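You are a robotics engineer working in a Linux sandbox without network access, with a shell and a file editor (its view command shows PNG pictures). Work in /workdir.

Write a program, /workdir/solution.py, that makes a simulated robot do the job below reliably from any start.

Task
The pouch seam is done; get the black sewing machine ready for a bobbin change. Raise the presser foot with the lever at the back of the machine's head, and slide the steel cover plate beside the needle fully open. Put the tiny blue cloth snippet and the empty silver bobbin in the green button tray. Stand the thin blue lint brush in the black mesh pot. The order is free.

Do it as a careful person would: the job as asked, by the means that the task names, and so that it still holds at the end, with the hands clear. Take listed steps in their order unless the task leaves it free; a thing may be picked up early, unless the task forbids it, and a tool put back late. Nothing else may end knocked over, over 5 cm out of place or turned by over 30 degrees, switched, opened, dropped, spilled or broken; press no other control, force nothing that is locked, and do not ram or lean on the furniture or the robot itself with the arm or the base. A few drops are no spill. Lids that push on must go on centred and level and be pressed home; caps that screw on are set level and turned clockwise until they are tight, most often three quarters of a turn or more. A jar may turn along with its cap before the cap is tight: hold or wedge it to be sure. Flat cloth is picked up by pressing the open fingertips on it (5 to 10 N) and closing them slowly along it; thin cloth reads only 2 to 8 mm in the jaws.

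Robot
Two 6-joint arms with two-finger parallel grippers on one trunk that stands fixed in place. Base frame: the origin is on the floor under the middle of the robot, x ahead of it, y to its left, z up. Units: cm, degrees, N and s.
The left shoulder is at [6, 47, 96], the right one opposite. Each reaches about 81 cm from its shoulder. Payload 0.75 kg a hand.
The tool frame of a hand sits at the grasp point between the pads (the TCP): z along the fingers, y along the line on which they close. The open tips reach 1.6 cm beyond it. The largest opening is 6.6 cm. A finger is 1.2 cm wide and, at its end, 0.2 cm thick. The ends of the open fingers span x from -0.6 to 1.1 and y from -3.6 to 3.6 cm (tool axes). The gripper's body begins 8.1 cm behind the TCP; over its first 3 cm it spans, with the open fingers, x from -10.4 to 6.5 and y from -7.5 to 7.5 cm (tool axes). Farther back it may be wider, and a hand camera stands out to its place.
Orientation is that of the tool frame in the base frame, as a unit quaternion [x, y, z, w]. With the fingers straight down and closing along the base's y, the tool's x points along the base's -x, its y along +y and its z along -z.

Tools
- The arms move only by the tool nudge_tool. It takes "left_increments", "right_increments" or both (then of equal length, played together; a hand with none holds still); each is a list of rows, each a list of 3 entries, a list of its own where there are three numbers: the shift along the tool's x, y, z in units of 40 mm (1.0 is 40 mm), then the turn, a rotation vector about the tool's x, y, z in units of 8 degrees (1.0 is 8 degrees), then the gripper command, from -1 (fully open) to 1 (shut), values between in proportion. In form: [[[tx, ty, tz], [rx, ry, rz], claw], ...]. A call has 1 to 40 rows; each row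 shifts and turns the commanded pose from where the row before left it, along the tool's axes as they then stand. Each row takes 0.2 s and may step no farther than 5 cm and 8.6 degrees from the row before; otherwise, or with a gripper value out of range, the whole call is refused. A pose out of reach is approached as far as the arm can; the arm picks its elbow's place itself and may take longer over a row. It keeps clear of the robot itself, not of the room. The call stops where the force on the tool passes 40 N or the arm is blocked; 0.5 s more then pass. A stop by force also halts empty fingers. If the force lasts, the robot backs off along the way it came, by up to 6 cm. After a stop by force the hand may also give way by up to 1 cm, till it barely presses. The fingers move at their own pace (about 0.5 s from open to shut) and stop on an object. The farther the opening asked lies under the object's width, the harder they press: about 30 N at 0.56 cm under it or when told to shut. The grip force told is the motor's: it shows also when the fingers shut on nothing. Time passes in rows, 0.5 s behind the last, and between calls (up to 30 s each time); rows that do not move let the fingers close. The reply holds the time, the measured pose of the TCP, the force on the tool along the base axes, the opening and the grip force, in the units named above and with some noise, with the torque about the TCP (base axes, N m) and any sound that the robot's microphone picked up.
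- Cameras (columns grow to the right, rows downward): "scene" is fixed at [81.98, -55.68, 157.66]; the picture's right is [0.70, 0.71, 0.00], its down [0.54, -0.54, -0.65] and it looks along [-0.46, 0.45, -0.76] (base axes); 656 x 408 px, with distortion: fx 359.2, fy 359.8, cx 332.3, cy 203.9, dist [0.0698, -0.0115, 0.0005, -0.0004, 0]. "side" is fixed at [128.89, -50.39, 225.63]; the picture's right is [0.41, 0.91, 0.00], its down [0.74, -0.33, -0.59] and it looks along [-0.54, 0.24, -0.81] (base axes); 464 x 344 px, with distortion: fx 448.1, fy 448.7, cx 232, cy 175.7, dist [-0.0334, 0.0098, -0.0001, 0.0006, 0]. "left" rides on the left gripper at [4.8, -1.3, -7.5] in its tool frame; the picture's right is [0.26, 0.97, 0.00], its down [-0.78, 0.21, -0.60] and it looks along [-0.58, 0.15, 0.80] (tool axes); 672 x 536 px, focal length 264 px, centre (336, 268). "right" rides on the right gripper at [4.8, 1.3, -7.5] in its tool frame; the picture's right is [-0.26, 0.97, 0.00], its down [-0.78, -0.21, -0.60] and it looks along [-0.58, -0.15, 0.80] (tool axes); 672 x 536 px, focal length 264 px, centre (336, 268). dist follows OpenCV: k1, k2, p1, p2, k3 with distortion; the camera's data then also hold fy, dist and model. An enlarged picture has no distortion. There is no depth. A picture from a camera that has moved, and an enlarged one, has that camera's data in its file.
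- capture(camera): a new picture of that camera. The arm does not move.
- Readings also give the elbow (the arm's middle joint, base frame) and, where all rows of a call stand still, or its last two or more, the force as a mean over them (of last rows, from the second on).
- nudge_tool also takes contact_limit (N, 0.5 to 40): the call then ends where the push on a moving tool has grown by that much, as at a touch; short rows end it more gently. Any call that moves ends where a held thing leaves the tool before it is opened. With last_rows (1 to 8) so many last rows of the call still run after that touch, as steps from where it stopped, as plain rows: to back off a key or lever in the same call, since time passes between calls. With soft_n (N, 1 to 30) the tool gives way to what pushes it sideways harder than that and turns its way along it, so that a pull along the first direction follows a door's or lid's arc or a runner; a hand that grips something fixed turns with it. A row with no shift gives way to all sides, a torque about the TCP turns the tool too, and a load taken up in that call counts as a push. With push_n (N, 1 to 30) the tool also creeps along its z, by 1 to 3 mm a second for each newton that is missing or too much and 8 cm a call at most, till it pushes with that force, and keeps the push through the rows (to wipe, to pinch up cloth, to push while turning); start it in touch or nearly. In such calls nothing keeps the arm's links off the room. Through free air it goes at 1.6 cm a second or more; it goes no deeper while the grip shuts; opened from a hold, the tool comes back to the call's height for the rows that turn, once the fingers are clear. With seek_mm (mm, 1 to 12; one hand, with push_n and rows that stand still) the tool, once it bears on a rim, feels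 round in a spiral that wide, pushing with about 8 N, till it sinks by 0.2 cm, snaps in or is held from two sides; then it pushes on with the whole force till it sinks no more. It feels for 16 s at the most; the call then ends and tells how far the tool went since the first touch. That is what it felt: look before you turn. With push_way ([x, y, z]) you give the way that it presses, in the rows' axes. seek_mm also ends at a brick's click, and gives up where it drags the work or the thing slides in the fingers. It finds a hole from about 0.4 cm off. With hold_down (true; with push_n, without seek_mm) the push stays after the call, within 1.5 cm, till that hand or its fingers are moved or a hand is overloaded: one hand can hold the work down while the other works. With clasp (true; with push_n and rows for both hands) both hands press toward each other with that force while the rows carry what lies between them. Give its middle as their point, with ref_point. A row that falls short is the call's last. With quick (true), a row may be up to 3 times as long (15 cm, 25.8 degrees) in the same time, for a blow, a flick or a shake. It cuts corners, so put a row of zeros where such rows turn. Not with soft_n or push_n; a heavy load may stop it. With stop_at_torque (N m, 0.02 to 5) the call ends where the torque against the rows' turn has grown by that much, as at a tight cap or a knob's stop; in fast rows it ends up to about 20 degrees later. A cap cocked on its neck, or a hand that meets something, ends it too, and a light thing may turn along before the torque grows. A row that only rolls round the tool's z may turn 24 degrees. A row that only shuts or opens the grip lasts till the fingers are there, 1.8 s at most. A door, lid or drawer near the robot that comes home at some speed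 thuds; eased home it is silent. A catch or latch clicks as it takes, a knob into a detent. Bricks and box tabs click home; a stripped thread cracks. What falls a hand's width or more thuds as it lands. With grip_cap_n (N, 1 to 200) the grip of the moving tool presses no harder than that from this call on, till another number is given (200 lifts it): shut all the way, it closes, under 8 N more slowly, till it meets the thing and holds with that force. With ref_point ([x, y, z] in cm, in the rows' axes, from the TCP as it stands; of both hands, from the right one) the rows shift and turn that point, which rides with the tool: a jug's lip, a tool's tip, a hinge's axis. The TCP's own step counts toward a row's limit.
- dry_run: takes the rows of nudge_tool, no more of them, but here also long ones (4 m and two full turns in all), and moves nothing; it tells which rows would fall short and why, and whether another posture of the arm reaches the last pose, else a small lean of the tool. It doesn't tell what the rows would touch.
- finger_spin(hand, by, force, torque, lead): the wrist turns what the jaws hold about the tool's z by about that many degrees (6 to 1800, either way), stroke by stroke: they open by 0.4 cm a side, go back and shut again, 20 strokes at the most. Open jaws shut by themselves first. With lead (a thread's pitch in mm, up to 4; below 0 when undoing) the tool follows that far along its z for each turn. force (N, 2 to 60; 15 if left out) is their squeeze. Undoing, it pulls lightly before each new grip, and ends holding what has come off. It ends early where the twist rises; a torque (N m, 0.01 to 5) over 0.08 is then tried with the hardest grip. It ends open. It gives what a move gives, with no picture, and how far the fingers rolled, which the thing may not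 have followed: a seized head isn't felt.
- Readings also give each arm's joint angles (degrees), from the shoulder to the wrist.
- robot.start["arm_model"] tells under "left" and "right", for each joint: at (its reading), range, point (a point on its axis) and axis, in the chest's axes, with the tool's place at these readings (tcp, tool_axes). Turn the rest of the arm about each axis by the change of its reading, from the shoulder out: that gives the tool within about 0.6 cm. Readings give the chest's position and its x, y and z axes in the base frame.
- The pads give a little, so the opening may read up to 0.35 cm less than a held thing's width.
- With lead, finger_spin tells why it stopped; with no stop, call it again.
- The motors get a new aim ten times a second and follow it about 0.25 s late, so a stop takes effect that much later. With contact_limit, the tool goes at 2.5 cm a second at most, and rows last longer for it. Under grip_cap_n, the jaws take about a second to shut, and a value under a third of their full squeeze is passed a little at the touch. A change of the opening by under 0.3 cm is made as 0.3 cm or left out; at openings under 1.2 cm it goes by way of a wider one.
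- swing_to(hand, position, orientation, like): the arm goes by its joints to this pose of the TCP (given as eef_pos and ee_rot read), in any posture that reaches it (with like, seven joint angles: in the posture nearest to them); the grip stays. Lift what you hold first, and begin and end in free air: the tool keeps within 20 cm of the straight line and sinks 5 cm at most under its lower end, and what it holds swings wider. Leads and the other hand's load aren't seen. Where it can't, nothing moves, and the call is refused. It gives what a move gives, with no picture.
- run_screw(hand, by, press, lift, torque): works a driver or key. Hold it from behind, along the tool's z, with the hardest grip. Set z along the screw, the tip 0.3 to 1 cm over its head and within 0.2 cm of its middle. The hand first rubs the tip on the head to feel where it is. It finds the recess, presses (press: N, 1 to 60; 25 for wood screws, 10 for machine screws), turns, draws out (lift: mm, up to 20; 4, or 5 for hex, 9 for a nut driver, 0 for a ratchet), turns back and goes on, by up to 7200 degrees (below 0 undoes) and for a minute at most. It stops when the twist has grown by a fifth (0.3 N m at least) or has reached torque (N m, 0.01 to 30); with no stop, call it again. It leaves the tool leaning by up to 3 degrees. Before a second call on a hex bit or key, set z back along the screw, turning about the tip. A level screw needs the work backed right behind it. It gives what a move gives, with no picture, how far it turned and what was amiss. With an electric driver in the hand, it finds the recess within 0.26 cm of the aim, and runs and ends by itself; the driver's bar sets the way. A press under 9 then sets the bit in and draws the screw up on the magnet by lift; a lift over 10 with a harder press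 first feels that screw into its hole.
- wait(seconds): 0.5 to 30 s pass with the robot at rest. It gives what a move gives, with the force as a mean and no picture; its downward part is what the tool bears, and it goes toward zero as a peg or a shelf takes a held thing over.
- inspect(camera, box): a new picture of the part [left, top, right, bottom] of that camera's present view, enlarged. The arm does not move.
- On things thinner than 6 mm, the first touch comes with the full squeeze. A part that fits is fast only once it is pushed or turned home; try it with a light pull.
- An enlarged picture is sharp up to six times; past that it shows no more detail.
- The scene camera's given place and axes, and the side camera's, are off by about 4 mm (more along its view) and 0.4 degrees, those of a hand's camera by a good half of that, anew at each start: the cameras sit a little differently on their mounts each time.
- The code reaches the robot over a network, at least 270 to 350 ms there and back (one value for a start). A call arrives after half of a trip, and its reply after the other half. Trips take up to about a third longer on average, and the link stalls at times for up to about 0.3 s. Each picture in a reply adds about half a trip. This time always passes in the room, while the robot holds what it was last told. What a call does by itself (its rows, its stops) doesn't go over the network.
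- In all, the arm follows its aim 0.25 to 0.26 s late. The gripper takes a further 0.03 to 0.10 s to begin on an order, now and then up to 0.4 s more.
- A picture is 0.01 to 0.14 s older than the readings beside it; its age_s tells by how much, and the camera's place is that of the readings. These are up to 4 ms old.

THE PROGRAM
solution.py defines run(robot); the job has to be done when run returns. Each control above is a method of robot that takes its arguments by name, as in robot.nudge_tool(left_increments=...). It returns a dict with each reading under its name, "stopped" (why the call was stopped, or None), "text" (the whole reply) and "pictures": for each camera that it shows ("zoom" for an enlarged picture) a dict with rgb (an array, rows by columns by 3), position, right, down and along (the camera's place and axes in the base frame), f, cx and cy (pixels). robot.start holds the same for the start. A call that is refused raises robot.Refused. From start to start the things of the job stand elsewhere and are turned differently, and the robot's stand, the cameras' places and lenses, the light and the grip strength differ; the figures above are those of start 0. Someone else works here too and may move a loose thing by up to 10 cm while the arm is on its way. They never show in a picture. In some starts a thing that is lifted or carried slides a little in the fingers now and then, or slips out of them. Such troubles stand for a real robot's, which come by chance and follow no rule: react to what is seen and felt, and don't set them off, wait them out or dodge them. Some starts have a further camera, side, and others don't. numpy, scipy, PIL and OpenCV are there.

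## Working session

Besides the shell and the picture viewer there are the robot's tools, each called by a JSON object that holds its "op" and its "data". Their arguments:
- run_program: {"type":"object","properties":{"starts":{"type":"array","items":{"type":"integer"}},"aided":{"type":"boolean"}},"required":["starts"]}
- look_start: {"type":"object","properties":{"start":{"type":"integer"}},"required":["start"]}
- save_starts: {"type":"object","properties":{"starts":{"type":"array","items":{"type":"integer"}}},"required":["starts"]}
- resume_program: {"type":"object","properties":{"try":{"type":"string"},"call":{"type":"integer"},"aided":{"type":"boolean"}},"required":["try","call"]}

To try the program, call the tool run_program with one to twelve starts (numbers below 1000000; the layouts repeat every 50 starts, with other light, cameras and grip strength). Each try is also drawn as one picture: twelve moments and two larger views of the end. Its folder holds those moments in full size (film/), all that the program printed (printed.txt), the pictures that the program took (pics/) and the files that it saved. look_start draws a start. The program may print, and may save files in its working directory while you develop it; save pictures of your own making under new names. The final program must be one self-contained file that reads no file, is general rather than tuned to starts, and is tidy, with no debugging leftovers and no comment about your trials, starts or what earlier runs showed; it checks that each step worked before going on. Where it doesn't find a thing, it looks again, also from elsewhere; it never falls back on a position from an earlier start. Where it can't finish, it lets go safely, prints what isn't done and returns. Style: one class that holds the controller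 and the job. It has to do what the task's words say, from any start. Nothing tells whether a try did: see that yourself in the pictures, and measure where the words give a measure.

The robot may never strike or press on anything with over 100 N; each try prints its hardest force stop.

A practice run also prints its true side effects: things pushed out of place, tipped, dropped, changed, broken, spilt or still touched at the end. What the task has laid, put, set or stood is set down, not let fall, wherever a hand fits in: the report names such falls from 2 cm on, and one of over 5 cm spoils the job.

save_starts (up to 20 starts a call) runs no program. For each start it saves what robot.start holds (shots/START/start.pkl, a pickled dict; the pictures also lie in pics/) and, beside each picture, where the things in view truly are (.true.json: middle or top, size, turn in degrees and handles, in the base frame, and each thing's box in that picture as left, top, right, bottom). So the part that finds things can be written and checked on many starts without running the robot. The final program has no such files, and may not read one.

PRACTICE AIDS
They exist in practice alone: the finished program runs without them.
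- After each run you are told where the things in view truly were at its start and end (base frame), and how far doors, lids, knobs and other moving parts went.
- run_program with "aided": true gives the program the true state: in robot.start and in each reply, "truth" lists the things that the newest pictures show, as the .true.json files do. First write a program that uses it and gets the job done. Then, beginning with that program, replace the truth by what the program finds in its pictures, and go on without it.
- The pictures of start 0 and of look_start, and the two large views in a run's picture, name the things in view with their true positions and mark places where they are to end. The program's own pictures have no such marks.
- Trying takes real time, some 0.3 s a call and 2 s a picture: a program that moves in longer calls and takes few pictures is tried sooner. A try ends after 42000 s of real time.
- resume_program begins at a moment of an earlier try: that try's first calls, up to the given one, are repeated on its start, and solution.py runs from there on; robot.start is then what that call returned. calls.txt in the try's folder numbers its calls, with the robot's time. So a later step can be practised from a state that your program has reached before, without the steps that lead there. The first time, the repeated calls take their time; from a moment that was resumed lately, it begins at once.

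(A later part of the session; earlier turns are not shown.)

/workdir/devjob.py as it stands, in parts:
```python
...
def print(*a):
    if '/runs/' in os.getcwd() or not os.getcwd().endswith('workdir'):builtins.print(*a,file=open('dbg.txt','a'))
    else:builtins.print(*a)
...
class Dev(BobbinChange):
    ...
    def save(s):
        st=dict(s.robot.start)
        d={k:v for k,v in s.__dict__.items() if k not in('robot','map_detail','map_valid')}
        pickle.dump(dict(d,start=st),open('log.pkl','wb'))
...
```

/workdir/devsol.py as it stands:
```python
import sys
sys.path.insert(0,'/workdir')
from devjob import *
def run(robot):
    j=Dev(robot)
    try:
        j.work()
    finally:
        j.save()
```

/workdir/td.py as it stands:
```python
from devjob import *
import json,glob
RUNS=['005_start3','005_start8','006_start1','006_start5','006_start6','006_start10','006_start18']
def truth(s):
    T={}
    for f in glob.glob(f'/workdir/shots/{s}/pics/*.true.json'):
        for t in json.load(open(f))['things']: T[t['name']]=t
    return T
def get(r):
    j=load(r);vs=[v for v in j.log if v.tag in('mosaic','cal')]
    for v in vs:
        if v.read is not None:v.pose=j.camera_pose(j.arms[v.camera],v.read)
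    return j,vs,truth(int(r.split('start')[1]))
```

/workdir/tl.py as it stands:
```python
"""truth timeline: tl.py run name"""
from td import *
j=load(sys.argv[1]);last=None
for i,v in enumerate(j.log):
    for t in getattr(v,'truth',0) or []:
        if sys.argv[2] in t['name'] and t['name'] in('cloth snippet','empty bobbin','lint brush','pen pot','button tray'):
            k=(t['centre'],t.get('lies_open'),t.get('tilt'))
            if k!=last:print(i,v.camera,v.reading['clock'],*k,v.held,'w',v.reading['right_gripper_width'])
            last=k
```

{"op": "run_program", "data": {"starts": [44,45,46,47,48,49]}}

```text
start 44: the program ran to its end; ended at 484 s after 233 calls; force stops 0; side effects: none; picture: runs/043_start44/film.png
truly, at the start (base frame, cm): presser foot lever middle [34.9, 20.3, 83.9], turned to -0.0 degrees (shut 0.0, open 80.0); slide plate middle [40.0, 15.6, 75.9], slid to 0.0 (shut 0.0, open 5.2); cloth snippet middle [37.2, -2.8, 76.0], its own corners [[37.8, -3.7, 75.8], [37.5, -1.6, 75.8], [36.7, -1.5, 76.0], [36.8, -4.0, 76.2]], 100% lying open; button tray middle [50.6, -2.3, 77.1], turned 87.0 degrees; empty bobbin middle [52.0, -13.2, 76.4], turned -56.0 degrees; lint brush middle [41.1, -18.6, 76.2], turned -50.0 degrees; pen pot middle [51.9, -21.4, 80.7], turned 178.0 degrees; foot pressure screw middle [38.2, 20.4, 95.6], turned to 0.0 degrees (shut -180.0, open 180.0); thread take-up lever middle [40.0, 18.7, 92.0], slid to -0.0 (shut -3.5, open 1.2); thread tension dial middle [38.1, 17.8, 86.1], turned to 0.0 degrees (shut -120.0, open 120.0); needle bar middle [39.6, 20.1, 86.5], slid to 0.77 (shut -0.3, open 2.9); navy thread spool middle [40.0, 41.8, 96.8], turned 90.0 degrees; presser foot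 middle [38.4, 20.0, 81.6], slid to -0.0 (shut 0.0, open 1.0); bobbin winder lever middle [36.8, 46.2, 95.4], turned to 0.0 degrees (shut 0.0, open 50.0); winder spindle middle [41.2, 45.8, 95.0], turned to 0.0 degrees (shut 0.0, open 360.0); table leaf middle [42.9, -15.1, 74.9], turned to -0.0 degrees (shut 0.0, open 119.0)
truly, at the end (base frame, cm): presser foot lever middle [33.0, 20.3, 88.2], turned to 80.0 degrees (shut 0.0, open 80.0); slide plate middle [40.0, 10.5, 75.9], slid to 5.19 (shut 0.0, open 5.2); cloth snippet middle [50.1, -1.8, 76.9], its own corners [[50.3, -1.5, 77.3], [49.9, -1.2, 77.0], [49.6, -1.6, 76.2], [50.5, -2.0, 76.4]], 54% lying open; button tray middle [50.6, -2.3, 77.1], turned 87.0 degrees; empty bobbin middle [50.6, -0.2, 77.1], turned 44.0 degrees; lint brush middle [51.0, -19.1, 83.5], turned 104.0 degrees; pen pot middle [51.9, -21.3, 80.7], turned 178.0 degrees; hand crank middle [40.0, 59.8, 95.6], turned to -0.0 degrees (shut 0.0, open 360.0); bobbin winder lever middle [36.8, 46.2, 95.4], turned to 0.0 degrees (shut 0.0, open 50.0); pink thread spool middle [29.5, 83.0, 77.9], turned 90.0 degrees; hand wheel middle [40.0, 51.9, 90.3], turned to -0.0 degrees (shut 0.0, open 360.0); pink bobbin middle [34.0, -29.2, 76.4], turned 90.0 degrees; winder spindle middle [41.2, 45.8, 95.0], turned to 0.0 degrees (shut 0.0, open 360.0); black thread spool middle [27.9, 92.4, 77.9], turned 90.0 degrees; navy thread spool middle [40.0, 41.8, 96.8], turned 90.0 degrees; white thread spool middle [32.2, 89.4, 77.9], turned 90.0 degrees
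truly, parts that move: presser foot lever turns from 0 (shut) to 80 (open) degrees: -0 at the start, -0 to 80 on the way, 80 at the end; slide plate slides from 0 (shut) to 52 (open) mm: 0 at the start, 0 to 52 on the way, 51.9 at the end; foot pressure screw turns from -180 (shut) to 180 (open) degrees: 0 at the start, 0 to 0 on the way, 0 at the end; thread take-up lever slides from -35 (shut) to 12 (open) mm: -0 at the start, -0 to -0 on the way, -0 at the end; thread tension dial turns from -120 (shut) to 120 (open) degrees: 0 at the start, 0 to 0 on the way, 0 at the end; needle bar slides from -3 (shut) to 29 (open) mm: 7.7 at the start, 7.7 to 7.7 on the way, 7.7 at the end; presser foot slides from 0 (shut) to 10 (open) mm: -0 at the start, -0 to 8.3 on the way, 8.3 at the end; bobbin winder lever turns from 0 (shut) to 50 (open) degrees: 0 at the start, 0 to 0 on the way, 0 at the end
All done.

start 45: the program ran to its end; ended at 409 s after 207 calls; force stops 0; side effects: none; picture: runs/043_start45/film.png
truly, at the start (base frame, cm): presser foot lever middle [34.9, 25.3, 83.9], turned to -0.0 degrees (shut 0.0, open 80.0); slide plate middle [40.0, 20.6, 75.9], slid to 0.0 (shut 0.0, open 5.2); cloth snippet middle [37.2, 2.1, 76.0], its own corners [[37.8, 1.3, 75.8], [37.5, 3.4, 75.8], [36.7, 3.5, 76.0], [36.8, 1.0, 76.2]], 100% lying open; button tray middle [49.2, -6.1, 77.1], turned 106.0 degrees; empty bobbin middle [59.1, -9.4, 76.4], turned -151.0 degrees; lint brush middle [30.6, 0.7, 76.2], turned -68.0 degrees; pen pot middle [53.6, -26.5, 80.7], turned 8.0 degrees; foot pressure screw middle [38.2, 25.4, 95.6], turned to 0.0 degrees (shut -180.0, open 180.0); thread take-up lever middle [40.0, 23.7, 92.0], slid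 to -0.0 (shut -3.5, open 1.2); thread tension dial middle [38.1, 22.8, 86.1], turned to 0.0 degrees (shut -120.0, open 120.0); needle bar middle [39.6, 25.1, 86.5], slid to 0.77 (shut -0.3, open 2.9); presser foot middle [38.4, 25.0, 81.6], slid to -0.0 (shut 0.0, open 1.0); navy thread spool middle [40.0, 46.8, 96.8], turned 90.0 degrees; bobbin winder lever middle [36.9, 51.2, 95.4], turned to 0.0 degrees (shut 0.0, open 50.0); winder spindle middle [41.2, 50.8, 95.0], turned to 0.0 degrees (shut 0.0, open 360.0); pink bobbin middle [26.5, -20.0, 76.4], turned 90.0 degrees
truly, at the end (base frame, cm): presser foot lever middle [33.0, 25.3, 88.2], turned to 80.0 degrees (shut 0.0, open 80.0); slide plate middle [40.0, 15.4, 75.9], slid to 5.2 (shut 0.0, open 5.2); cloth snippet middle [49.2, -7.3, 76.7], its own corners [[49.8, -6.9, 76.7], [49.1, -6.9, 76.5], [48.4, -7.3, 76.3], [49.5, -8.0, 76.2]], 68% lying open; button tray middle [49.2, -6.1, 77.1], turned 106.0 degrees; empty bobbin middle [51.0, -5.4, 77.1], turned 157.0 degrees; lint brush middle [53.8, -26.3, 83.7], turned 128.0 degrees; pen pot middle [53.6, -26.5, 80.7], turned 8.0 degrees; hand crank middle [40.0, 64.8, 95.6], turned to -0.0 degrees (shut 0.0, open 360.0); bobbin winder lever middle [36.9, 51.2, 95.4], turned to 0.0 degrees (shut 0.0, open 50.0); hand wheel middle [40.0, 56.9, 90.3], turned to -0.0 degrees (shut 0.0, open 360.0); winder spindle middle [41.2, 50.8, 95.0], turned to 0.0 degrees (shut 0.0, open 360.0); navy thread spool middle [40.0, 46.8, 96.8], turned 90.0 degrees; pink thread spool middle [29.5, 88.0, 77.9], turned 90.0 degrees; pink bobbin middle [26.5, -20.0, 76.4], turned 90.0 degrees; black thread spool middle [27.9, 97.4, 77.9], turned 90.0 degrees; white thread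 spool middle [32.2, 94.4, 77.9], turned 90.0 degrees
truly, parts that move: presser foot lever turns from 0 (shut) to 80 (open) degrees: -0 at the start, -0 to 80 on the way, 80 at the end; slide plate slides from 0 (shut) to 52 (open) mm: 0 at the start, 0 to 52 on the way, 52 at the end; foot pressure screw turns from -180 (shut) to 180 (open) degrees: 0 at the start, 0 to 0 on the way, 0 at the end; thread take-up lever slides from -35 (shut) to 12 (open) mm: -0 at the start, -0 to -0 on the way, -0 at the end; thread tension dial turns from -120 (shut) to 120 (open) degrees: 0 at the start, 0 to 0 on the way, 0 at the end; needle bar slides from -3 (shut) to 29 (open) mm: 7.7 at the start, 7.7 to 7.7 on the way, 7.7 at the end; presser foot slides from 0 (shut) to 10 (open) mm: -0 at the start, -0 to 8.3 on the way, 8.3 at the end; bobbin winder lever turns from 0 (shut) to 50 (open) degrees: 0 at the start, 0 to 0 on the way, 0 at the end
All done.

start 46: the program ran to its end; ended at 494 s after 253 calls; force stops 0; side effects: none; picture: runs/043_start46/film.png
truly, at the start (base frame, cm): presser foot lever middle [34.9, 20.3, 83.9], turned to -0.0 degrees (shut 0.0, open 80.0); slide plate middle [40.0, 15.6, 75.9], slid to 0.0 (shut 0.0, open 5.2); cloth snippet middle [37.2, -2.9, 76.0], its own corners [[37.8, -3.7, 75.8], [37.5, -1.6, 75.8], [36.7, -1.5, 76.0], [36.8, -4.0, 76.2]], 100% lying open; button tray middle [55.0, -8.2, 77.1], turned -138.0 degrees; empty bobbin middle [51.9, -22.9, 76.4], turned -81.0 degrees; lint brush middle [36.6, -19.0, 76.2], turned 0.0 degrees; pen pot middle [53.7, -31.2, 80.7], turned 74.0 degrees; foot pressure screw middle [38.2, 20.4, 95.6], turned to 0.0 degrees (shut -180.0, open 180.0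); thread take-up lever middle [40.0, 18.7, 92.0], slid to -0.0 (shut -3.5, open 1.2); thread tension dial middle [38.1, 17.8, 86.1], turned to 0.0 degrees (shut -120.0, open 120.0); needle bar middle [39.6, 20.1, 86.5], slid to 0.77 (shut -0.3, open 2.9); presser foot middle [38.4, 20.0, 81.6], slid to -0.0 (shut 0.0, open 1.0); table leaf middle [42.9, -15.1, 74.9], turned to -0.0 degrees (shut 0.0, open 119.0); pink bobbin middle [34.0, -30.8, 76.4], turned 90.0 degrees; button middle [51.5, -7.5, 76.4], turned -69.0 degrees; button middle [53.5, -8.9, 76.4], turned 42.0 degrees
truly, at the end (base frame, cm): presser foot lever middle [33.0, 20.3, 88.2], turned to 80.0 degrees (shut 0.0, open 80.0); slide plate middle [40.0, 10.4, 75.9], slid to 5.2 (shut 0.0, open 5.2); cloth snippet middle [54.0, -8.1, 77.0], its own corners [[54.5, -7.7, 76.9], [53.5, -7.8, 76.6], [52.9, -8.2, 77.0], [54.7, -8.7, 76.6]], 74% lying open; button tray middle [55.0, -8.2, 77.1], turned -139.0 degrees; empty bobbin middle [55.7, -7.3, 77.1], turned -28.0 degrees; lint brush middle [53.4, -30.2, 82.6], turned 121.0 degrees; pen pot middle [53.7, -31.2, 80.7], turned 74.0 degrees; hand crank middle [40.0, 59.8, 95.6], turned to -0.0 degrees (shut 0.0, open 360.0); bobbin winder lever middle [36.9, 46.2, 95.4], turned to 0.0 degrees (shut 0.0, open 50.0); pink thread spool middle [29.5, 83.0, 77.9], turned 90.0 degrees; hand wheel middle [40.0, 51.9, 90.3], turned to -0.0 degrees (shut 0.0, open 360.0); pink bobbin middle [34.0, -30.8, 76.4], turned 90.0 degrees; winder spindle middle [41.2, 45.8, 95.0], turned to 0.0 degrees (shut 0.0, open 360.0); black thread spool middle [27.9, 92.4, 77.9], turned 90.0 degrees; navy thread spool middle [40.0, 41.8, 96.8], turned 90.0 degrees; white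 thread spool middle [32.2, 89.4, 77.9], turned 90.0 degrees
truly, parts that move: presser foot lever turns from 0 (shut) to 80 (open) degrees: -0 at the start, -0 to 80 on the way, 80 at the end; slide plate slides from 0 (shut) to 52 (open) mm: 0 at the start, 0 to 52 on the way, 52 at the end; foot pressure screw turns from -180 (shut) to 180 (open) degrees: 0 at the start, 0 to 0 on the way, 0 at the end; thread take-up lever slides from -35 (shut) to 12 (open) mm: -0 at the start, -0 to -0 on the way, -0 at the end; thread tension dial turns from -120 (shut) to 120 (open) degrees: 0 at the start, 0 to 0 on the way, 0 at the end; needle bar slides from -3 (shut) to 29 (open) mm: 7.7 at the start, 7.7 to 7.7 on the way, 7.7 at the end; presser foot slides from 0 (shut) to 10 (open) mm: -0 at the start, -0 to 8.3 on the way, 8.3 at the end; table leaf turns from 0 (shut) to 119 (open) degrees: -0 at the start, -0 to -0 on the way, -0 at the end
All done.

start 47: the program ran to its end; ended at 393 s after 186 calls; force stops 0; side effects: none; picture: runs/043_start47/film.png
truly, at the start (base frame, cm): presser foot lever middle [34.9, 20.3, 83.9], turned to -0.0 degrees (shut 0.0, open 80.0); slide plate middle [40.0, 15.6, 75.9], slid to 0.0 (shut 0.0, open 5.2); cloth snippet middle [37.2, -2.8, 76.0], its own corners [[37.8, -3.7, 75.8], [37.5, -1.6, 75.8], [36.7, -1.5, 76.0], [36.8, -4.0, 76.2]], 100% lying open; button tray middle [51.6, -8.4, 77.1], turned 90.0 degrees; empty bobbin middle [58.5, -25.4, 76.4], turned 42.0 degrees; lint brush middle [33.4, -15.0, 76.2], turned 144.0 degrees; pen pot middle [41.0, -30.7, 80.7], turned -64.0 degrees; foot pressure screw middle [38.2, 20.4, 95.6], turned to 0.0 degrees (shut -180.0, open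 180.0); thread take-up lever middle [40.0, 18.7, 92.0], slid to -0.0 (shut -3.5, open 1.2); thread tension dial middle [38.1, 17.8, 86.1], turned to 0.0 degrees (shut -120.0, open 120.0); needle bar middle [39.6, 20.1, 86.5], slid to 0.77 (shut -0.3, open 2.9); presser foot middle [38.4, 20.0, 81.6], slid to -0.0 (shut 0.0, open 1.0); pink bobbin middle [28.3, -25.0, 76.4], turned 90.0 degrees; navy thread spool middle [40.0, 41.8, 96.8], turned 90.0 degrees; table leaf middle [42.9, -15.1, 74.9], turned to -0.0 degrees (shut 0.0, open 119.0); button middle [49.0, -11.3, 76.4], turned -53.0 degrees
truly, at the end (base frame, cm): presser foot lever middle [33.0, 20.3, 88.2], turned to 80.0 degrees (shut 0.0, open 80.0); slide plate middle [40.0, 10.4, 75.9], slid to 5.2 (shut 0.0, open 5.2); cloth snippet middle [51.1, -8.3, 76.8], its own corners [[51.5, -8.4, 77.0], [51.3, -7.5, 76.7], [50.6, -7.6, 76.2], [51.2, -9.3, 76.6]], 77% lying open; button tray middle [51.6, -8.4, 77.1], turned 90.0 degrees; empty bobbin middle [53.9, -8.5, 77.1], turned -3.0 degrees; lint brush middle [41.3, -31.7, 82.7], turned -59.0 degrees; pen pot middle [41.0, -30.7, 80.7], turned -64.0 degrees; hand crank middle [40.0, 59.8, 95.6], turned to -0.0 degrees (shut 0.0, open 360.0); bobbin winder lever middle [36.8, 46.2, 95.4], turned to 0.0 degrees (shut 0.0, open 50.0); pink thread spool middle [29.5, 83.0, 77.9], turned 90.0 degrees; hand wheel middle [40.0, 51.9, 90.3], turned to -0.0 degrees (shut 0.0, open 360.0); winder spindle middle [41.2, 45.8, 95.0], turned to 0.0 degrees (shut 0.0, open 360.0); black thread spool middle [27.9, 92.4, 77.9], turned 90.0 degrees; pink bobbin middle [28.3, -25.0, 76.4], turned 90.0 degrees; white thread spool middle [32.2, 89.4, 77.9], turned 90.0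 degrees; navy thread spool middle [40.0, 41.8, 96.8], turned 90.0 degrees
truly, parts that move: presser foot lever turns from 0 (shut) to 80 (open) degrees: -0 at the start, -0 to 80 on the way, 80 at the end; slide plate slides from 0 (shut) to 52 (open) mm: 0 at the start, 0 to 52 on the way, 52 at the end; foot pressure screw turns from -180 (shut) to 180 (open) degrees: 0 at the start, 0 to 0 on the way, 0 at the end; thread take-up lever slides from -35 (shut) to 12 (open) mm: -0 at the start, -0 to -0 on the way, -0 at the end; thread tension dial turns from -120 (shut) to 120 (open) degrees: 0 at the start, 0 to 0 on the way, 0 at the end; needle bar slides from -3 (shut) to 29 (open) mm: 7.7 at the start, 7.7 to 7.7 on the way, 7.7 at the end; presser foot slides from 0 (shut) to 10 (open) mm: -0 at the start, -0 to 8.3 on the way, 8.3 at the end; table leaf turns from 0 (shut) to 119 (open) degrees: -0 at the start, -0 to -0 on the way, -0 at the end
All done.

start 48: the program ran to its end; ended at 522 s after 263 calls; force stops 0; side effects: none; picture: runs/043_start48/film.png
truly, at the start (base frame, cm): presser foot lever middle [34.9, 20.3, 83.9], turned to -0.0 degrees (shut 0.0, open 80.0); slide plate middle [40.0, 15.6, 75.9], slid to 0.0 (shut 0.0, open 5.2); cloth snippet middle [37.2, -2.9, 76.0], its own corners [[37.8, -3.7, 75.8], [37.5, -1.6, 75.8], [36.7, -1.5, 76.0], [36.8, -4.0, 76.2]], 100% lying open; button tray middle [44.8, -1.3, 77.1], turned 116.0 degrees; empty bobbin middle [59.7, -4.1, 76.4], turned -29.0 degrees; lint brush middle [46.7, -17.9, 76.2], turned -127.0 degrees; pen pot middle [42.2, -32.7, 80.7], turned 13.0 degrees; foot pressure screw middle [38.2, 20.4, 95.6], turned to 0.0 degrees (shut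 -180.0, open 180.0); thread take-up lever middle [40.0, 18.7, 92.0], slid to -0.0 (shut -3.5, open 1.2); thread tension dial middle [38.1, 17.8, 86.1], turned to 0.0 degrees (shut -120.0, open 120.0); needle bar middle [39.6, 20.1, 86.5], slid to 0.77 (shut -0.3, open 2.9); presser foot middle [38.4, 20.0, 81.6], slid to -0.0 (shut 0.0, open 1.0); navy thread spool middle [40.0, 41.8, 96.8], turned 90.0 degrees; button middle [41.2, 0.3, 76.4], turned 47.0 degrees; button middle [43.7, -5.1, 76.4], turned -27.0 degrees; button middle [43.2, -2.6, 76.4], turned 10.0 degrees
truly, at the end (base frame, cm): presser foot lever middle [33.0, 20.3, 88.2], turned to 80.0 degrees (shut 0.0, open 80.0); slide plate middle [40.0, 10.5, 75.9], slid to 5.09 (shut 0.0, open 5.2); cloth snippet middle [45.7, -1.9, 76.7], its own corners [[46.4, -1.4, 76.8], [45.2, -1.6, 76.2], [44.4, -1.8, 76.7], [46.2, -2.4, 76.2]], 74% lying open; button tray middle [46.0, -0.7, 77.1], turned 113.0 degrees; empty bobbin middle [48.5, 0.7, 77.1], turned -35.0 degrees; lint brush middle [42.4, -33.8, 82.6], turned -60.0 degrees; pen pot middle [42.2, -32.7, 80.7], turned 13.0 degrees; hand crank middle [40.0, 59.8, 95.6], turned to -0.0 degrees (shut 0.0, open 360.0); bobbin winder lever middle [36.9, 46.2, 95.4], turned to 0.0 degrees (shut 0.0, open 50.0); pink thread spool middle [29.5, 83.0, 77.9], turned 90.0 degrees; pink bobbin middle [34.0, -30.5, 76.4], turned 90.0 degrees; hand wheel middle [40.0, 51.9, 90.3], turned to -0.0 degrees (shut 0.0, open 360.0); black thread spool middle [27.9, 92.4, 77.9], turned 90.0 degrees; winder spindle middle [41.2, 45.8, 95.0], turned to 0.0 degrees (shut 0.0, open 360.0); white thread spool middle [32.2, 89.4, 77.9], turned 90.0 degrees; navy thread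 spool middle [40.0, 41.8, 96.8], turned 90.0 degrees
truly, parts that move: presser foot lever turns from 0 (shut) to 80 (open) degrees: -0 at the start, -0 to 80 on the way, 80 at the end; slide plate slides from 0 (shut) to 52 (open) mm: 0 at the start, 0 to 52 on the way, 50.9 at the end; foot pressure screw turns from -180 (shut) to 180 (open) degrees: 0 at the start, 0 to 0 on the way, 0 at the end; thread take-up lever slides from -35 (shut) to 12 (open) mm: -0 at the start, -0 to -0 on the way, -0 at the end; thread tension dial turns from -120 (shut) to 120 (open) degrees: 0 at the start, 0 to 0 on the way, 0 at the end; needle bar slides from -3 (shut) to 29 (open) mm: 7.7 at the start, 7.7 to 7.7 on the way, 7.7 at the end; presser foot slides from 0 (shut) to 10 (open) mm: -0 at the start, -0 to 8.3 on the way, 8.3 at the end; hand crank turns from 0 (shut) to 360 (open) degrees: -0 at the start, -0 to -0 on the way, -0 at the end
All done.

start 49: the program ran to its end; ended at 451 s after 226 calls; force stops 0; side effects: none; picture: runs/043_start49/film.png
truly, at the start (base frame, cm): presser foot lever middle [39.9, 15.3, 83.9], turned to -0.0 degrees (shut 0.0, open 80.0); slide plate middle [45.0, 10.6, 75.9], slid to 0.0 (shut 0.0, open 5.2); cloth snippet middle [42.3, -7.8, 76.0], its own corners [[42.8, -8.7, 75.8], [42.5, -6.6, 75.8], [41.7, -6.5, 76.0], [41.8, -9.0, 76.2]], 100% lying open; button tray middle [57.5, -3.9, 77.2], turned -169.0 degrees; empty bobbin middle [63.4, -24.5, 76.4], turned -55.0 degrees; lint brush middle [47.8, -9.5, 76.2], turned 76.0 degrees; pen pot middle [51.5, -29.9, 80.7], turned 11.0 degrees; foot pressure screw middle [43.2, 15.4, 95.6], turned to 0.0 degrees (shut -180.0, open 180.0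); thread take-up lever middle [45.0, 13.7, 92.0], slid to -0.0 (shut -3.5, open 1.2); thread tension dial middle [43.1, 12.8, 86.1], turned to 0.0 degrees (shut -120.0, open 120.0); needle bar middle [44.6, 15.1, 86.5], slid to 0.77 (shut -0.3, open 2.9); presser foot middle [43.4, 15.0, 81.6], slid to -0.0 (shut 0.0, open 1.0); navy thread spool middle [45.0, 36.8, 96.8], turned 90.0 degrees; bobbin winder lever middle [41.8, 41.2, 95.4], turned to 0.0 degrees (shut 0.0, open 50.0); winder spindle middle [46.2, 40.8, 95.0], turned to 0.0 degrees (shut 0.0, open 360.0); table leaf middle [47.9, -20.1, 74.9], turned to -0.0 degrees (shut 0.0, open 119.0)
truly, at the end (base frame, cm): presser foot lever middle [38.0, 15.3, 88.2], turned to 80.0 degrees (shut 0.0, open 80.0); slide plate middle [45.0, 5.5, 75.9], slid to 5.14 (shut 0.0, open 5.2); cloth snippet middle [57.5, -3.8, 77.0], its own corners [[58.3, -4.0, 77.2], [57.6, -3.0, 76.7], [56.8, -2.8, 76.9], [57.7, -4.8, 76.6]], 83% lying open; button tray middle [57.5, -3.9, 77.2], turned -169.0 degrees; empty bobbin middle [55.3, -5.4, 77.1], turned -34.0 degrees; lint brush middle [52.0, -30.8, 82.6], turned -59.0 degrees; pen pot middle [51.5, -29.9, 80.7], turned 11.0 degrees; pink bobbin middle [39.0, -35.7, 76.4], turned 90.0 degrees; hand crank middle [45.0, 54.8, 95.6], turned to -0.0 degrees (shut 0.0, open 360.0); pink thread spool middle [34.5, 78.0, 77.9], turned 90.0 degrees; black thread spool middle [32.9, 87.4, 77.9], turned 90.0 degrees; white thread spool middle [37.2, 84.4, 77.9], turned 90.0 degrees
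truly, parts that move: presser foot lever turns from 0 (shut) to 80 (open) degrees: -0 at the start, -0 to 80 on the way, 80 at the end; slide plate slides from 0 (shut) to 52 (open) mm: 0 at the start, 0 to 52 on the way, 51.4 at the end; foot pressure screw turns from -180 (shut) to 180 (open) degrees: 0 at the start, 0 to 0 on the way, 0 at the end; thread take-up lever slides from -35 (shut) to 12 (open) mm: -0 at the start, -0 to -0 on the way, -0 at the end; thread tension dial turns from -120 (shut) to 120 (open) degrees: 0 at the start, 0 to 0 on the way, 0 at the end; needle bar slides from -3 (shut) to 29 (open) mm: 7.7 at the start, 7.7 to 7.7 on the way, 7.7 at the end; presser foot slides from 0 (shut) to 10 (open) mm: -0 at the start, -0 to 8.3 on the way, 8.3 at the end; bobbin winder lever turns from 0 (shut) to 50 (open) degrees: 0 at the start, 0 to 0 on the way, 0 at the end
All done.
```

View /workdir/runs/042_start42/film.png

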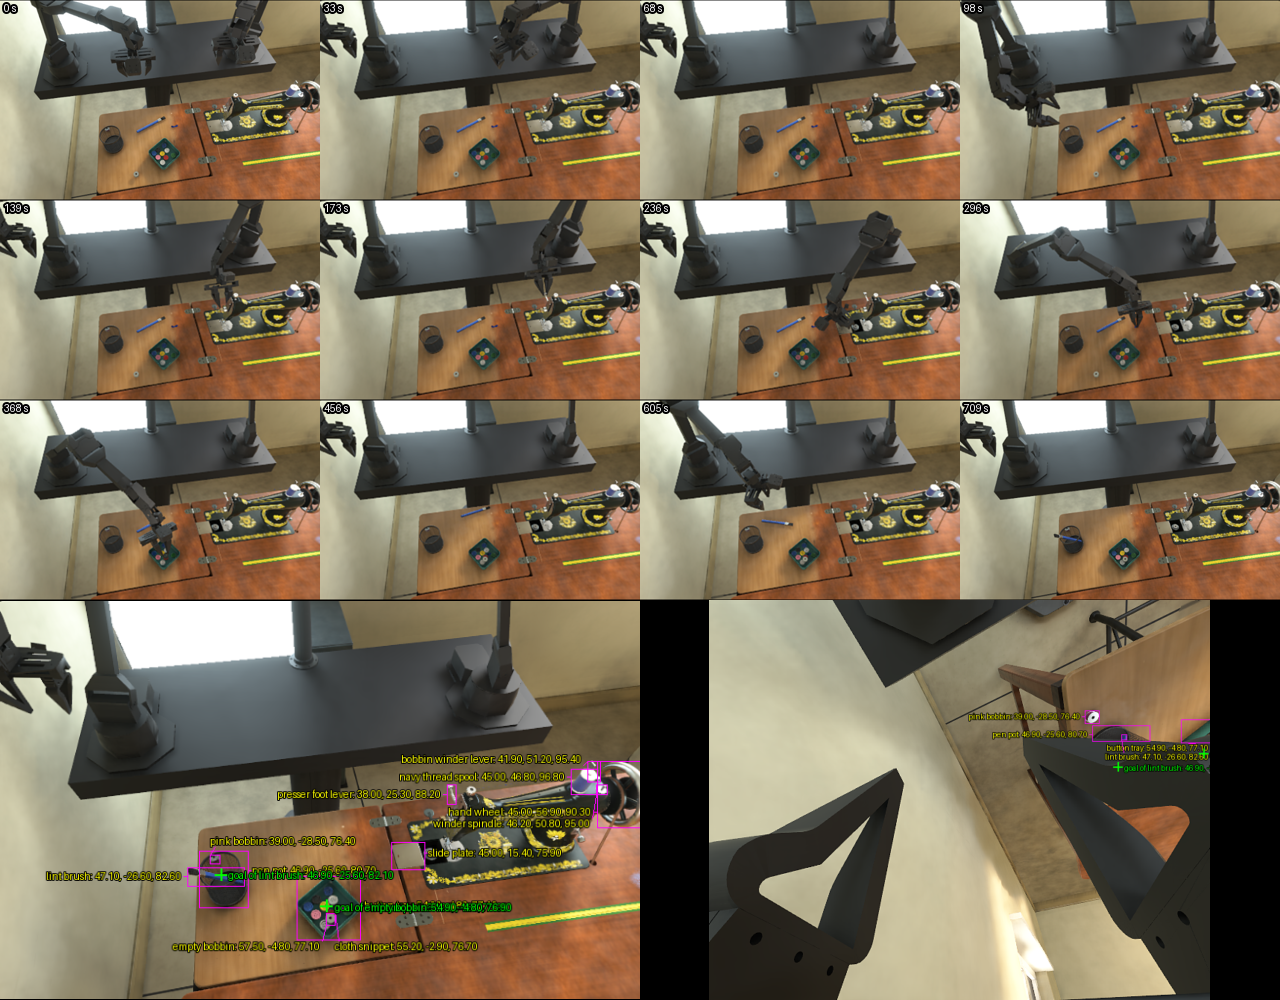

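```bash
cd /workdir; cmp solution.py final_v3.py && python - <<'E'
from PIL import Image, ImageDraw
import glob,os
fs=[f for f in sorted(glob.glob('runs/042_start42/pics/*_right.png')) if int(os.path.basename(f)[:3])>190]
print(len(fs),[os.path.basename(f)[:3] for f in fs])
w,h=252,150
W=Image.new('RGB',(w*8,h*((len(fs)+7)//8)))
for i,f in enumerate(fs):
    im=Image.open(f).convert('RGB').crop((0,0,672,400)).resize((w,h)); ImageDraw.Draw(im).text((5,5),os.path.basename(f)[:3],fill='yellow'); W.paste(im,(w*(i%8),h*(i//8)))
W.save('v/a.png')
E
```

```text
28 ['198', '202', '208', '211', '214', '217', '221', '234', '240', '256', '271', '273', '277', '280', '282', '284', '288', '291', '306', '312', '327', '342', '346', '349', '352', '367', '370', '377']
```

View /workdir/v/a.png

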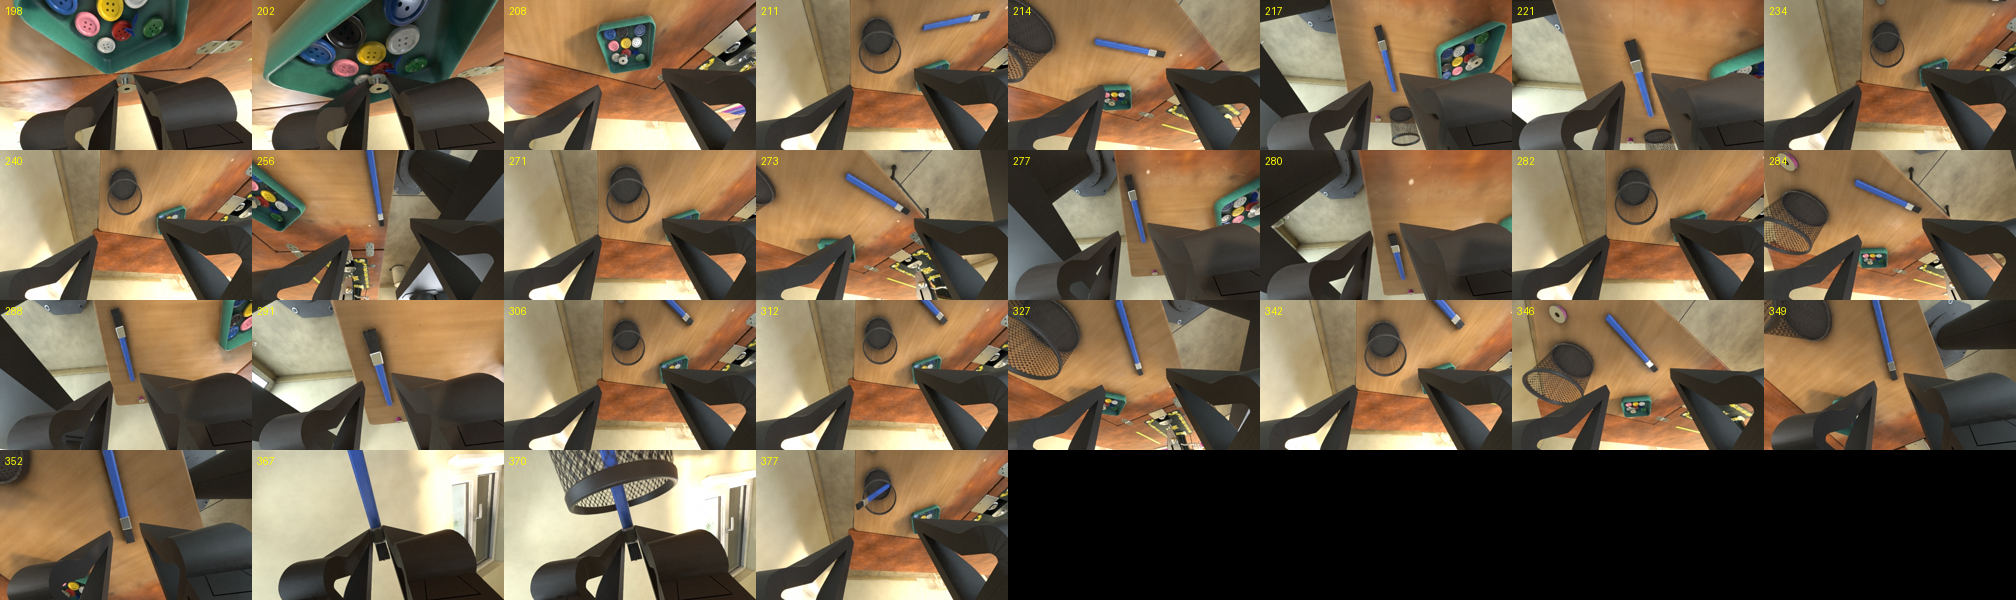

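```bash
cd /workdir && cp devsol.py solution.py && cat > sheet.py <<'E'
"""sheet.py run... : right-hand pictures after the survey"""
from PIL import Image, ImageDraw
import glob,os,sys
rows=[];w,h=168,100
for r in sys.argv[1:]:
    fs=sorted(glob.glob(f'runs/{r}/pics/*_right.png')+glob.glob(f'runs/{r}/pics/*_left.png'))[16:]
    W=Image.new('RGB',(w*12,h*((len(fs)+11)//12)+6))
    for i,f in enumerate(fs):
        im=Image.open(f).convert('RGB').crop((0,0,672,400)).resize((w,h),Image.LANCZOS); ImageDraw.Draw(im).text((3,3),r[-2:]+':'+os.path.basename(f)[:5],fill='yellow'); W.paste(im,(w*(i%12),h*(i//12)))
    rows.append(W)
A=Image.new('RGB',(w*12,sum(r.height for r in rows)));y=0
for r in rows:A.paste(r,(0,y));y+=r.height
A.save('v/a.png');print(A.size)
E
python sheet.py 042_start38 043_start44 043_start46 043_start48; for r in runs/042_start* runs/043_start*; do echo $r $(ls $r/pics/*_right.png $r/pics/*_left.png | wc -l); done
```

```text
(2016, 1224)
runs/042_start38 42
runs/042_start39 40
runs/042_start40 40
runs/042_start41 39
runs/042_start42 58
runs/042_start43 39
runs/043_start44 43
runs/043_start45 40
runs/043_start46 47
runs/043_start47 39
runs/043_start48 52
runs/043_start49 44
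```

{"op": "run_program", "data": {"starts": [42], "aided": true}}

```text
start 42: the program ran to its end; ended at 605 s after 284 calls; force stops 0; side effects: none; picture: runs/044_start42/film.png
truly, at the start (base frame, cm): presser foot lever middle [39.9, 25.3, 83.9], turned to -0.0 degrees (shut 0.0, open 80.0); slide plate middle [45.0, 20.6, 75.9], slid to 0.0 (shut 0.0, open 5.2); cloth snippet middle [42.2, 2.1, 76.0], its own corners [[42.8, 1.3, 75.8], [42.5, 3.4, 75.8], [41.7, 3.5, 76.0], [41.8, 1.0, 76.2]], 100% lying open; button tray middle [54.9, -4.8, 77.1], turned 33.0 degrees; empty bobbin middle [61.3, -17.1, 76.4], turned -166.0 degrees; lint brush middle [39.7, -8.4, 76.2], turned 112.0 degrees; pen pot middle [46.9, -25.6, 80.7], turned 59.0 degrees; foot pressure screw middle [43.2, 25.4, 95.6], turned to 0.0 degrees (shut -180.0, open 180.0); thread take-up lever middle [45.0, 23.7, 92.0], slid to -0.0 (shut -3.5, open 1.2); thread tension dial middle [43.1, 22.8, 86.1], turned to 0.0 degrees (shut -120.0, open 120.0); needle bar middle [44.6, 25.1, 86.5], slid to 0.77 (shut -0.3, open 2.9); presser foot middle [43.4, 25.0, 81.6], slid to -0.0 (shut 0.0, open 1.0); navy thread spool middle [45.0, 46.8, 96.8], turned 90.0 degrees; bobbin winder lever middle [41.9, 51.2, 95.4], turned to 0.0 degrees (shut 0.0, open 50.0); pink bobbin middle [39.0, -28.5, 76.4], turned 90.0 degrees; table leaf middle [47.9, -10.1, 74.9], turned to -0.0 degrees (shut 0.0, open 119.0)
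truly, at the end (base frame, cm): presser foot lever middle [38.0, 25.3, 88.2], turned to 80.0 degrees (shut 0.0, open 80.0); slide plate middle [45.0, 15.5, 75.9], slid to 5.08 (shut 0.0, open 5.2); cloth snippet middle [55.5, -4.2, 76.9], its own corners [[55.4, -4.0, 76.2], [56.0, -4.2, 76.6], [56.3, -4.2, 77.4], [55.1, -3.5, 77.1]], 47% lying open; button tray middle [54.9, -4.8, 77.1], turned 33.0 degrees; empty bobbin middle [58.4, -4.0, 77.1], turned 176.0 degrees; lint brush middle [46.5, -24.6, 82.6], turned 110.0 degrees; pen pot middle [46.9, -25.6, 80.7], turned 58.0 degrees; hand crank middle [45.0, 64.8, 95.6], turned to -0.0 degrees (shut 0.0, open 360.0); bobbin winder lever middle [41.9, 51.2, 95.4], turned to 0.0 degrees (shut 0.0, open 50.0); hand wheel middle [45.0, 56.9, 90.3], turned to -0.0 degrees (shut 0.0, open 360.0); pink bobbin middle [39.0, -28.5, 76.4], turned 90.0 degrees; winder spindle middle [46.2, 50.8, 95.0], turned to 0.0 degrees (shut 0.0, open 360.0); pink thread spool middle [34.5, 88.0, 77.9], turned 90.0 degrees; navy thread spool middle [45.0, 46.8, 96.8], turned 90.0 degrees
truly, parts that move: presser foot lever turns from 0 (shut) to 80 (open) degrees: -0 at the start, -0 to 80 on the way, 80 at the end; slide plate slides from 0 (shut) to 52 (open) mm: 0 at the start, 0 to 52 on the way, 50.8 at the end; foot pressure screw turns from -180 (shut) to 180 (open) degrees: 0 at the start, 0 to 0 on the way, 0 at the end; thread take-up lever slides from -35 (shut) to 12 (open) mm: -0 at the start, -0 to -0 on the way, -0 at the end; thread tension dial turns from -120 (shut) to 120 (open) degrees: 0 at the start, 0 to 0 on the way, 0 at the end; needle bar slides from -3 (shut) to 29 (open) mm: 7.7 at the start, 7.7 to 7.7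 on the way, 7.7 at the end; presser foot slides from 0 (shut) to 10 (open) mm: -0 at the start, -0 to 8.3 on the way, 8.3 at the end; bobbin winder lever turns from 0 (shut) to 50 (open) degrees: 0 at the start, 0 to 0 on the way, 0 at the end
All done.
```

```bash
cd /workdir && cp final_v3.py solution.py && d=$(ls -d runs/*_start42 | tail -1) && echo $d && sed -n '/== bobbin/,$p' $d/dbg.txt | cut -c1-190; python tl.py $(basename $d) brush
```

```text
runs/044_start42
== bobbin True 442.3
grip brush [-0.17  0.   -0.98] 1.71 3.81 [40.26 -8.13]
at [38.56 -3.88 77.65] t 473.5 p [38.62 -3.84 77.63] F [3.2, 5.1, 5.4] w 3.0 0.1 q [ 56.  54.  58.  -7.  74. 124.] 
shut t 474.9 p [38.67 -3.9  77.55] F [-9.1, -12.8, 5.4] w 1.19 28.1 q [ 56.  54.  58.  -8.  74. 124.] 
lifted t 477.0 p [38.54 -3.95 80.19] F [-1.7, -3.4, -9.1] w 1.19 27.8 q [ 56.  52.  58.  -8.  78. 124.] 
spot pot 0.65 1.91 [ 47.3 -24.7]
  STOP stopped in row 1 (right hand): the held thing left the tool; the commanded pose is now the measured one
LOST t 480.5 p [38.48 -3.96 88.31] F [10.2, 15.0, 3.9] w 0.0 22.0 q [ 56.  46.  52.  -7.  89. 122.] 
excess [0. 0. 0. 0. 0. 0.]
eased t 481.9 p [38.46 -3.96 88.29] F [9.9, 13.1, 3.6] w 0.0 21.2 q [ 56.  46.  52.  -7.  89. 122.] 
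== brush False 500.5
grip brush [-0.17 -0.   -0.98] 3.17 3.81 [38.21 -4.4 ]
at [36.75 -0.2  77.65] t 558.5 p [36.76 -0.13 77.57] F [5.1, 8.2, 5.1] w 3.0 0.2 q [ 59.  60.  47.  -7.  81. 129.] 
shut t 559.8 p [36.71 -0.13 77.53] F [-2.4, -5.5, 5.6] w 1.19 27.7 q [ 59.  60.  47.  -7.  81. 129.] 
lifted t 561.9 p [36.66 -0.29 80.17] F [1.3, 1.6, -8.4] w 1.19 27.8 q [ 59.  58.  45.  -7.  85. 128.] 
spot pot 0.65 1.91 [ 47.3 -24.8]
over True False t 572.0 p [ 47.33 -24.92 100.2 ] F [-20.2, -2.3, 0.4] w 1.19 27.7 q [  6.  35.  75.  64. 104.  61.] 
down t 577.3 p [ 47.42 -24.7   88.46] F [6.7, 0.8, 6.0] w 1.19 28.0 q [ 6. 46. 79. 62. 97. 47.] 
excess [-0.23 -0.08  0.22 -0.06  0.25  0.14]
eased t 580.6 p [ 47.41 -24.6   88.43] F [-4.5, -2.6, 7.6] w 1.19 28.2 q [ 6. 46. 79. 62. 96. 47.] 
in pot [np.float64(1.0), np.float64(1.0)] 1.0
== brush True 598.5
0 scene 11.7 [39.7, -8.4, 76.2] None 0 None w 6.6
55 right 490.9 [37.6, -4.6, 76.2] None 0 None w 6.6
65 scene 572.0 [46.4, -24.6, 95.5] None 82 brush w 1.19
67 scene 577.3 [46.4, -24.3, 83.7] None 82 brush w 1.19
69 right 590.8 [46.5, -24.6, 82.6] None 56 None w 6.58
```

View /workdir/v/a.png

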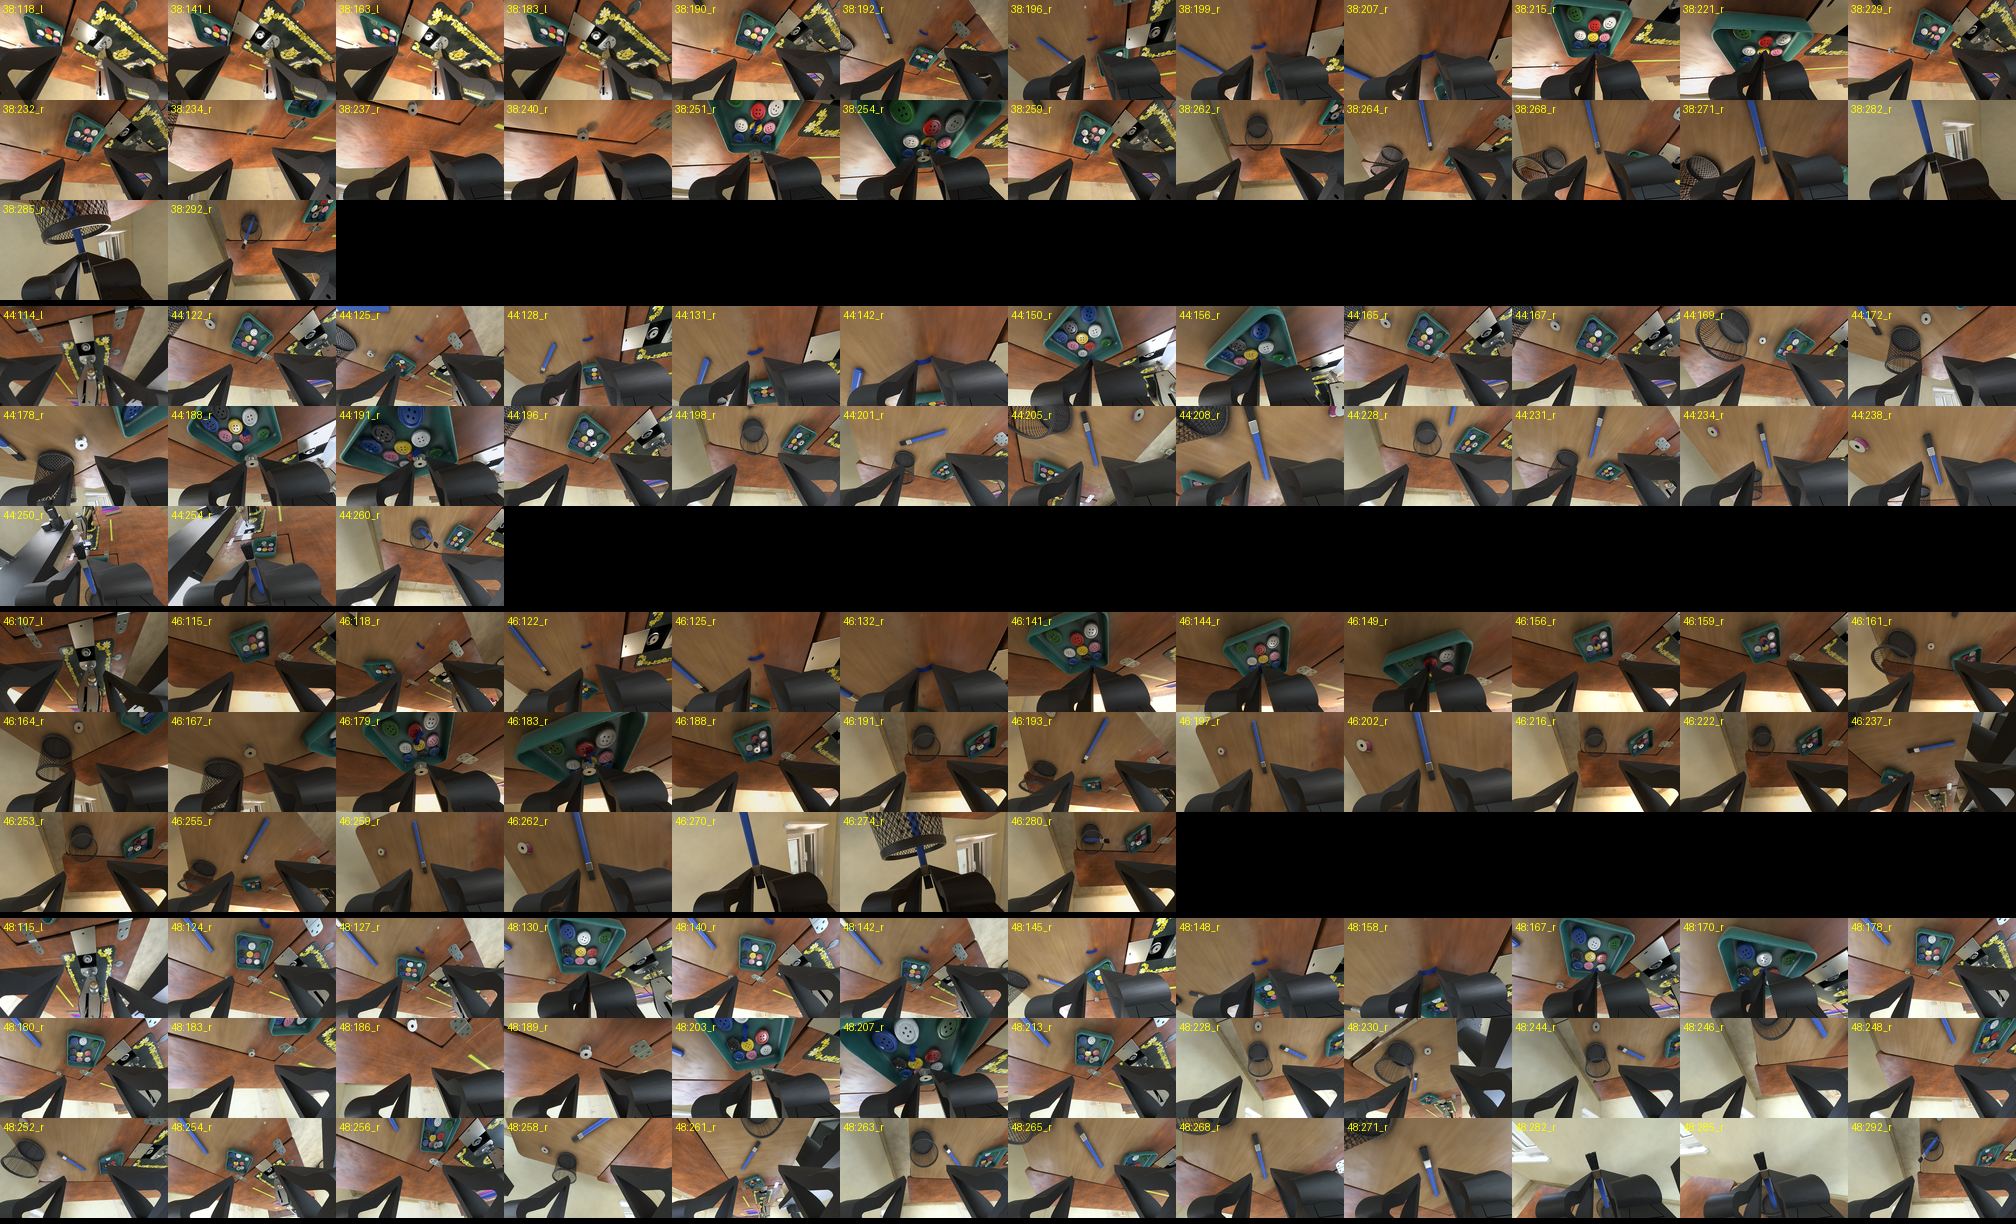

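{"op": "save_starts", "data": {"starts": [38,48,44]}}

```text
shots/38: start.pkl, pics/000_scene.true.json, pics/000_right.true.json, pics/000_left.true.json, pics/000_side.true.json
shots/48: start.pkl, pics/000_scene.true.json, pics/000_right.true.json, pics/000_left.true.json, pics/000_side.true.json
shots/44: start.pkl, pics/000_scene.true.json, pics/000_right.true.json, pics/000_left.true.json, pics/000_side.true.json
```

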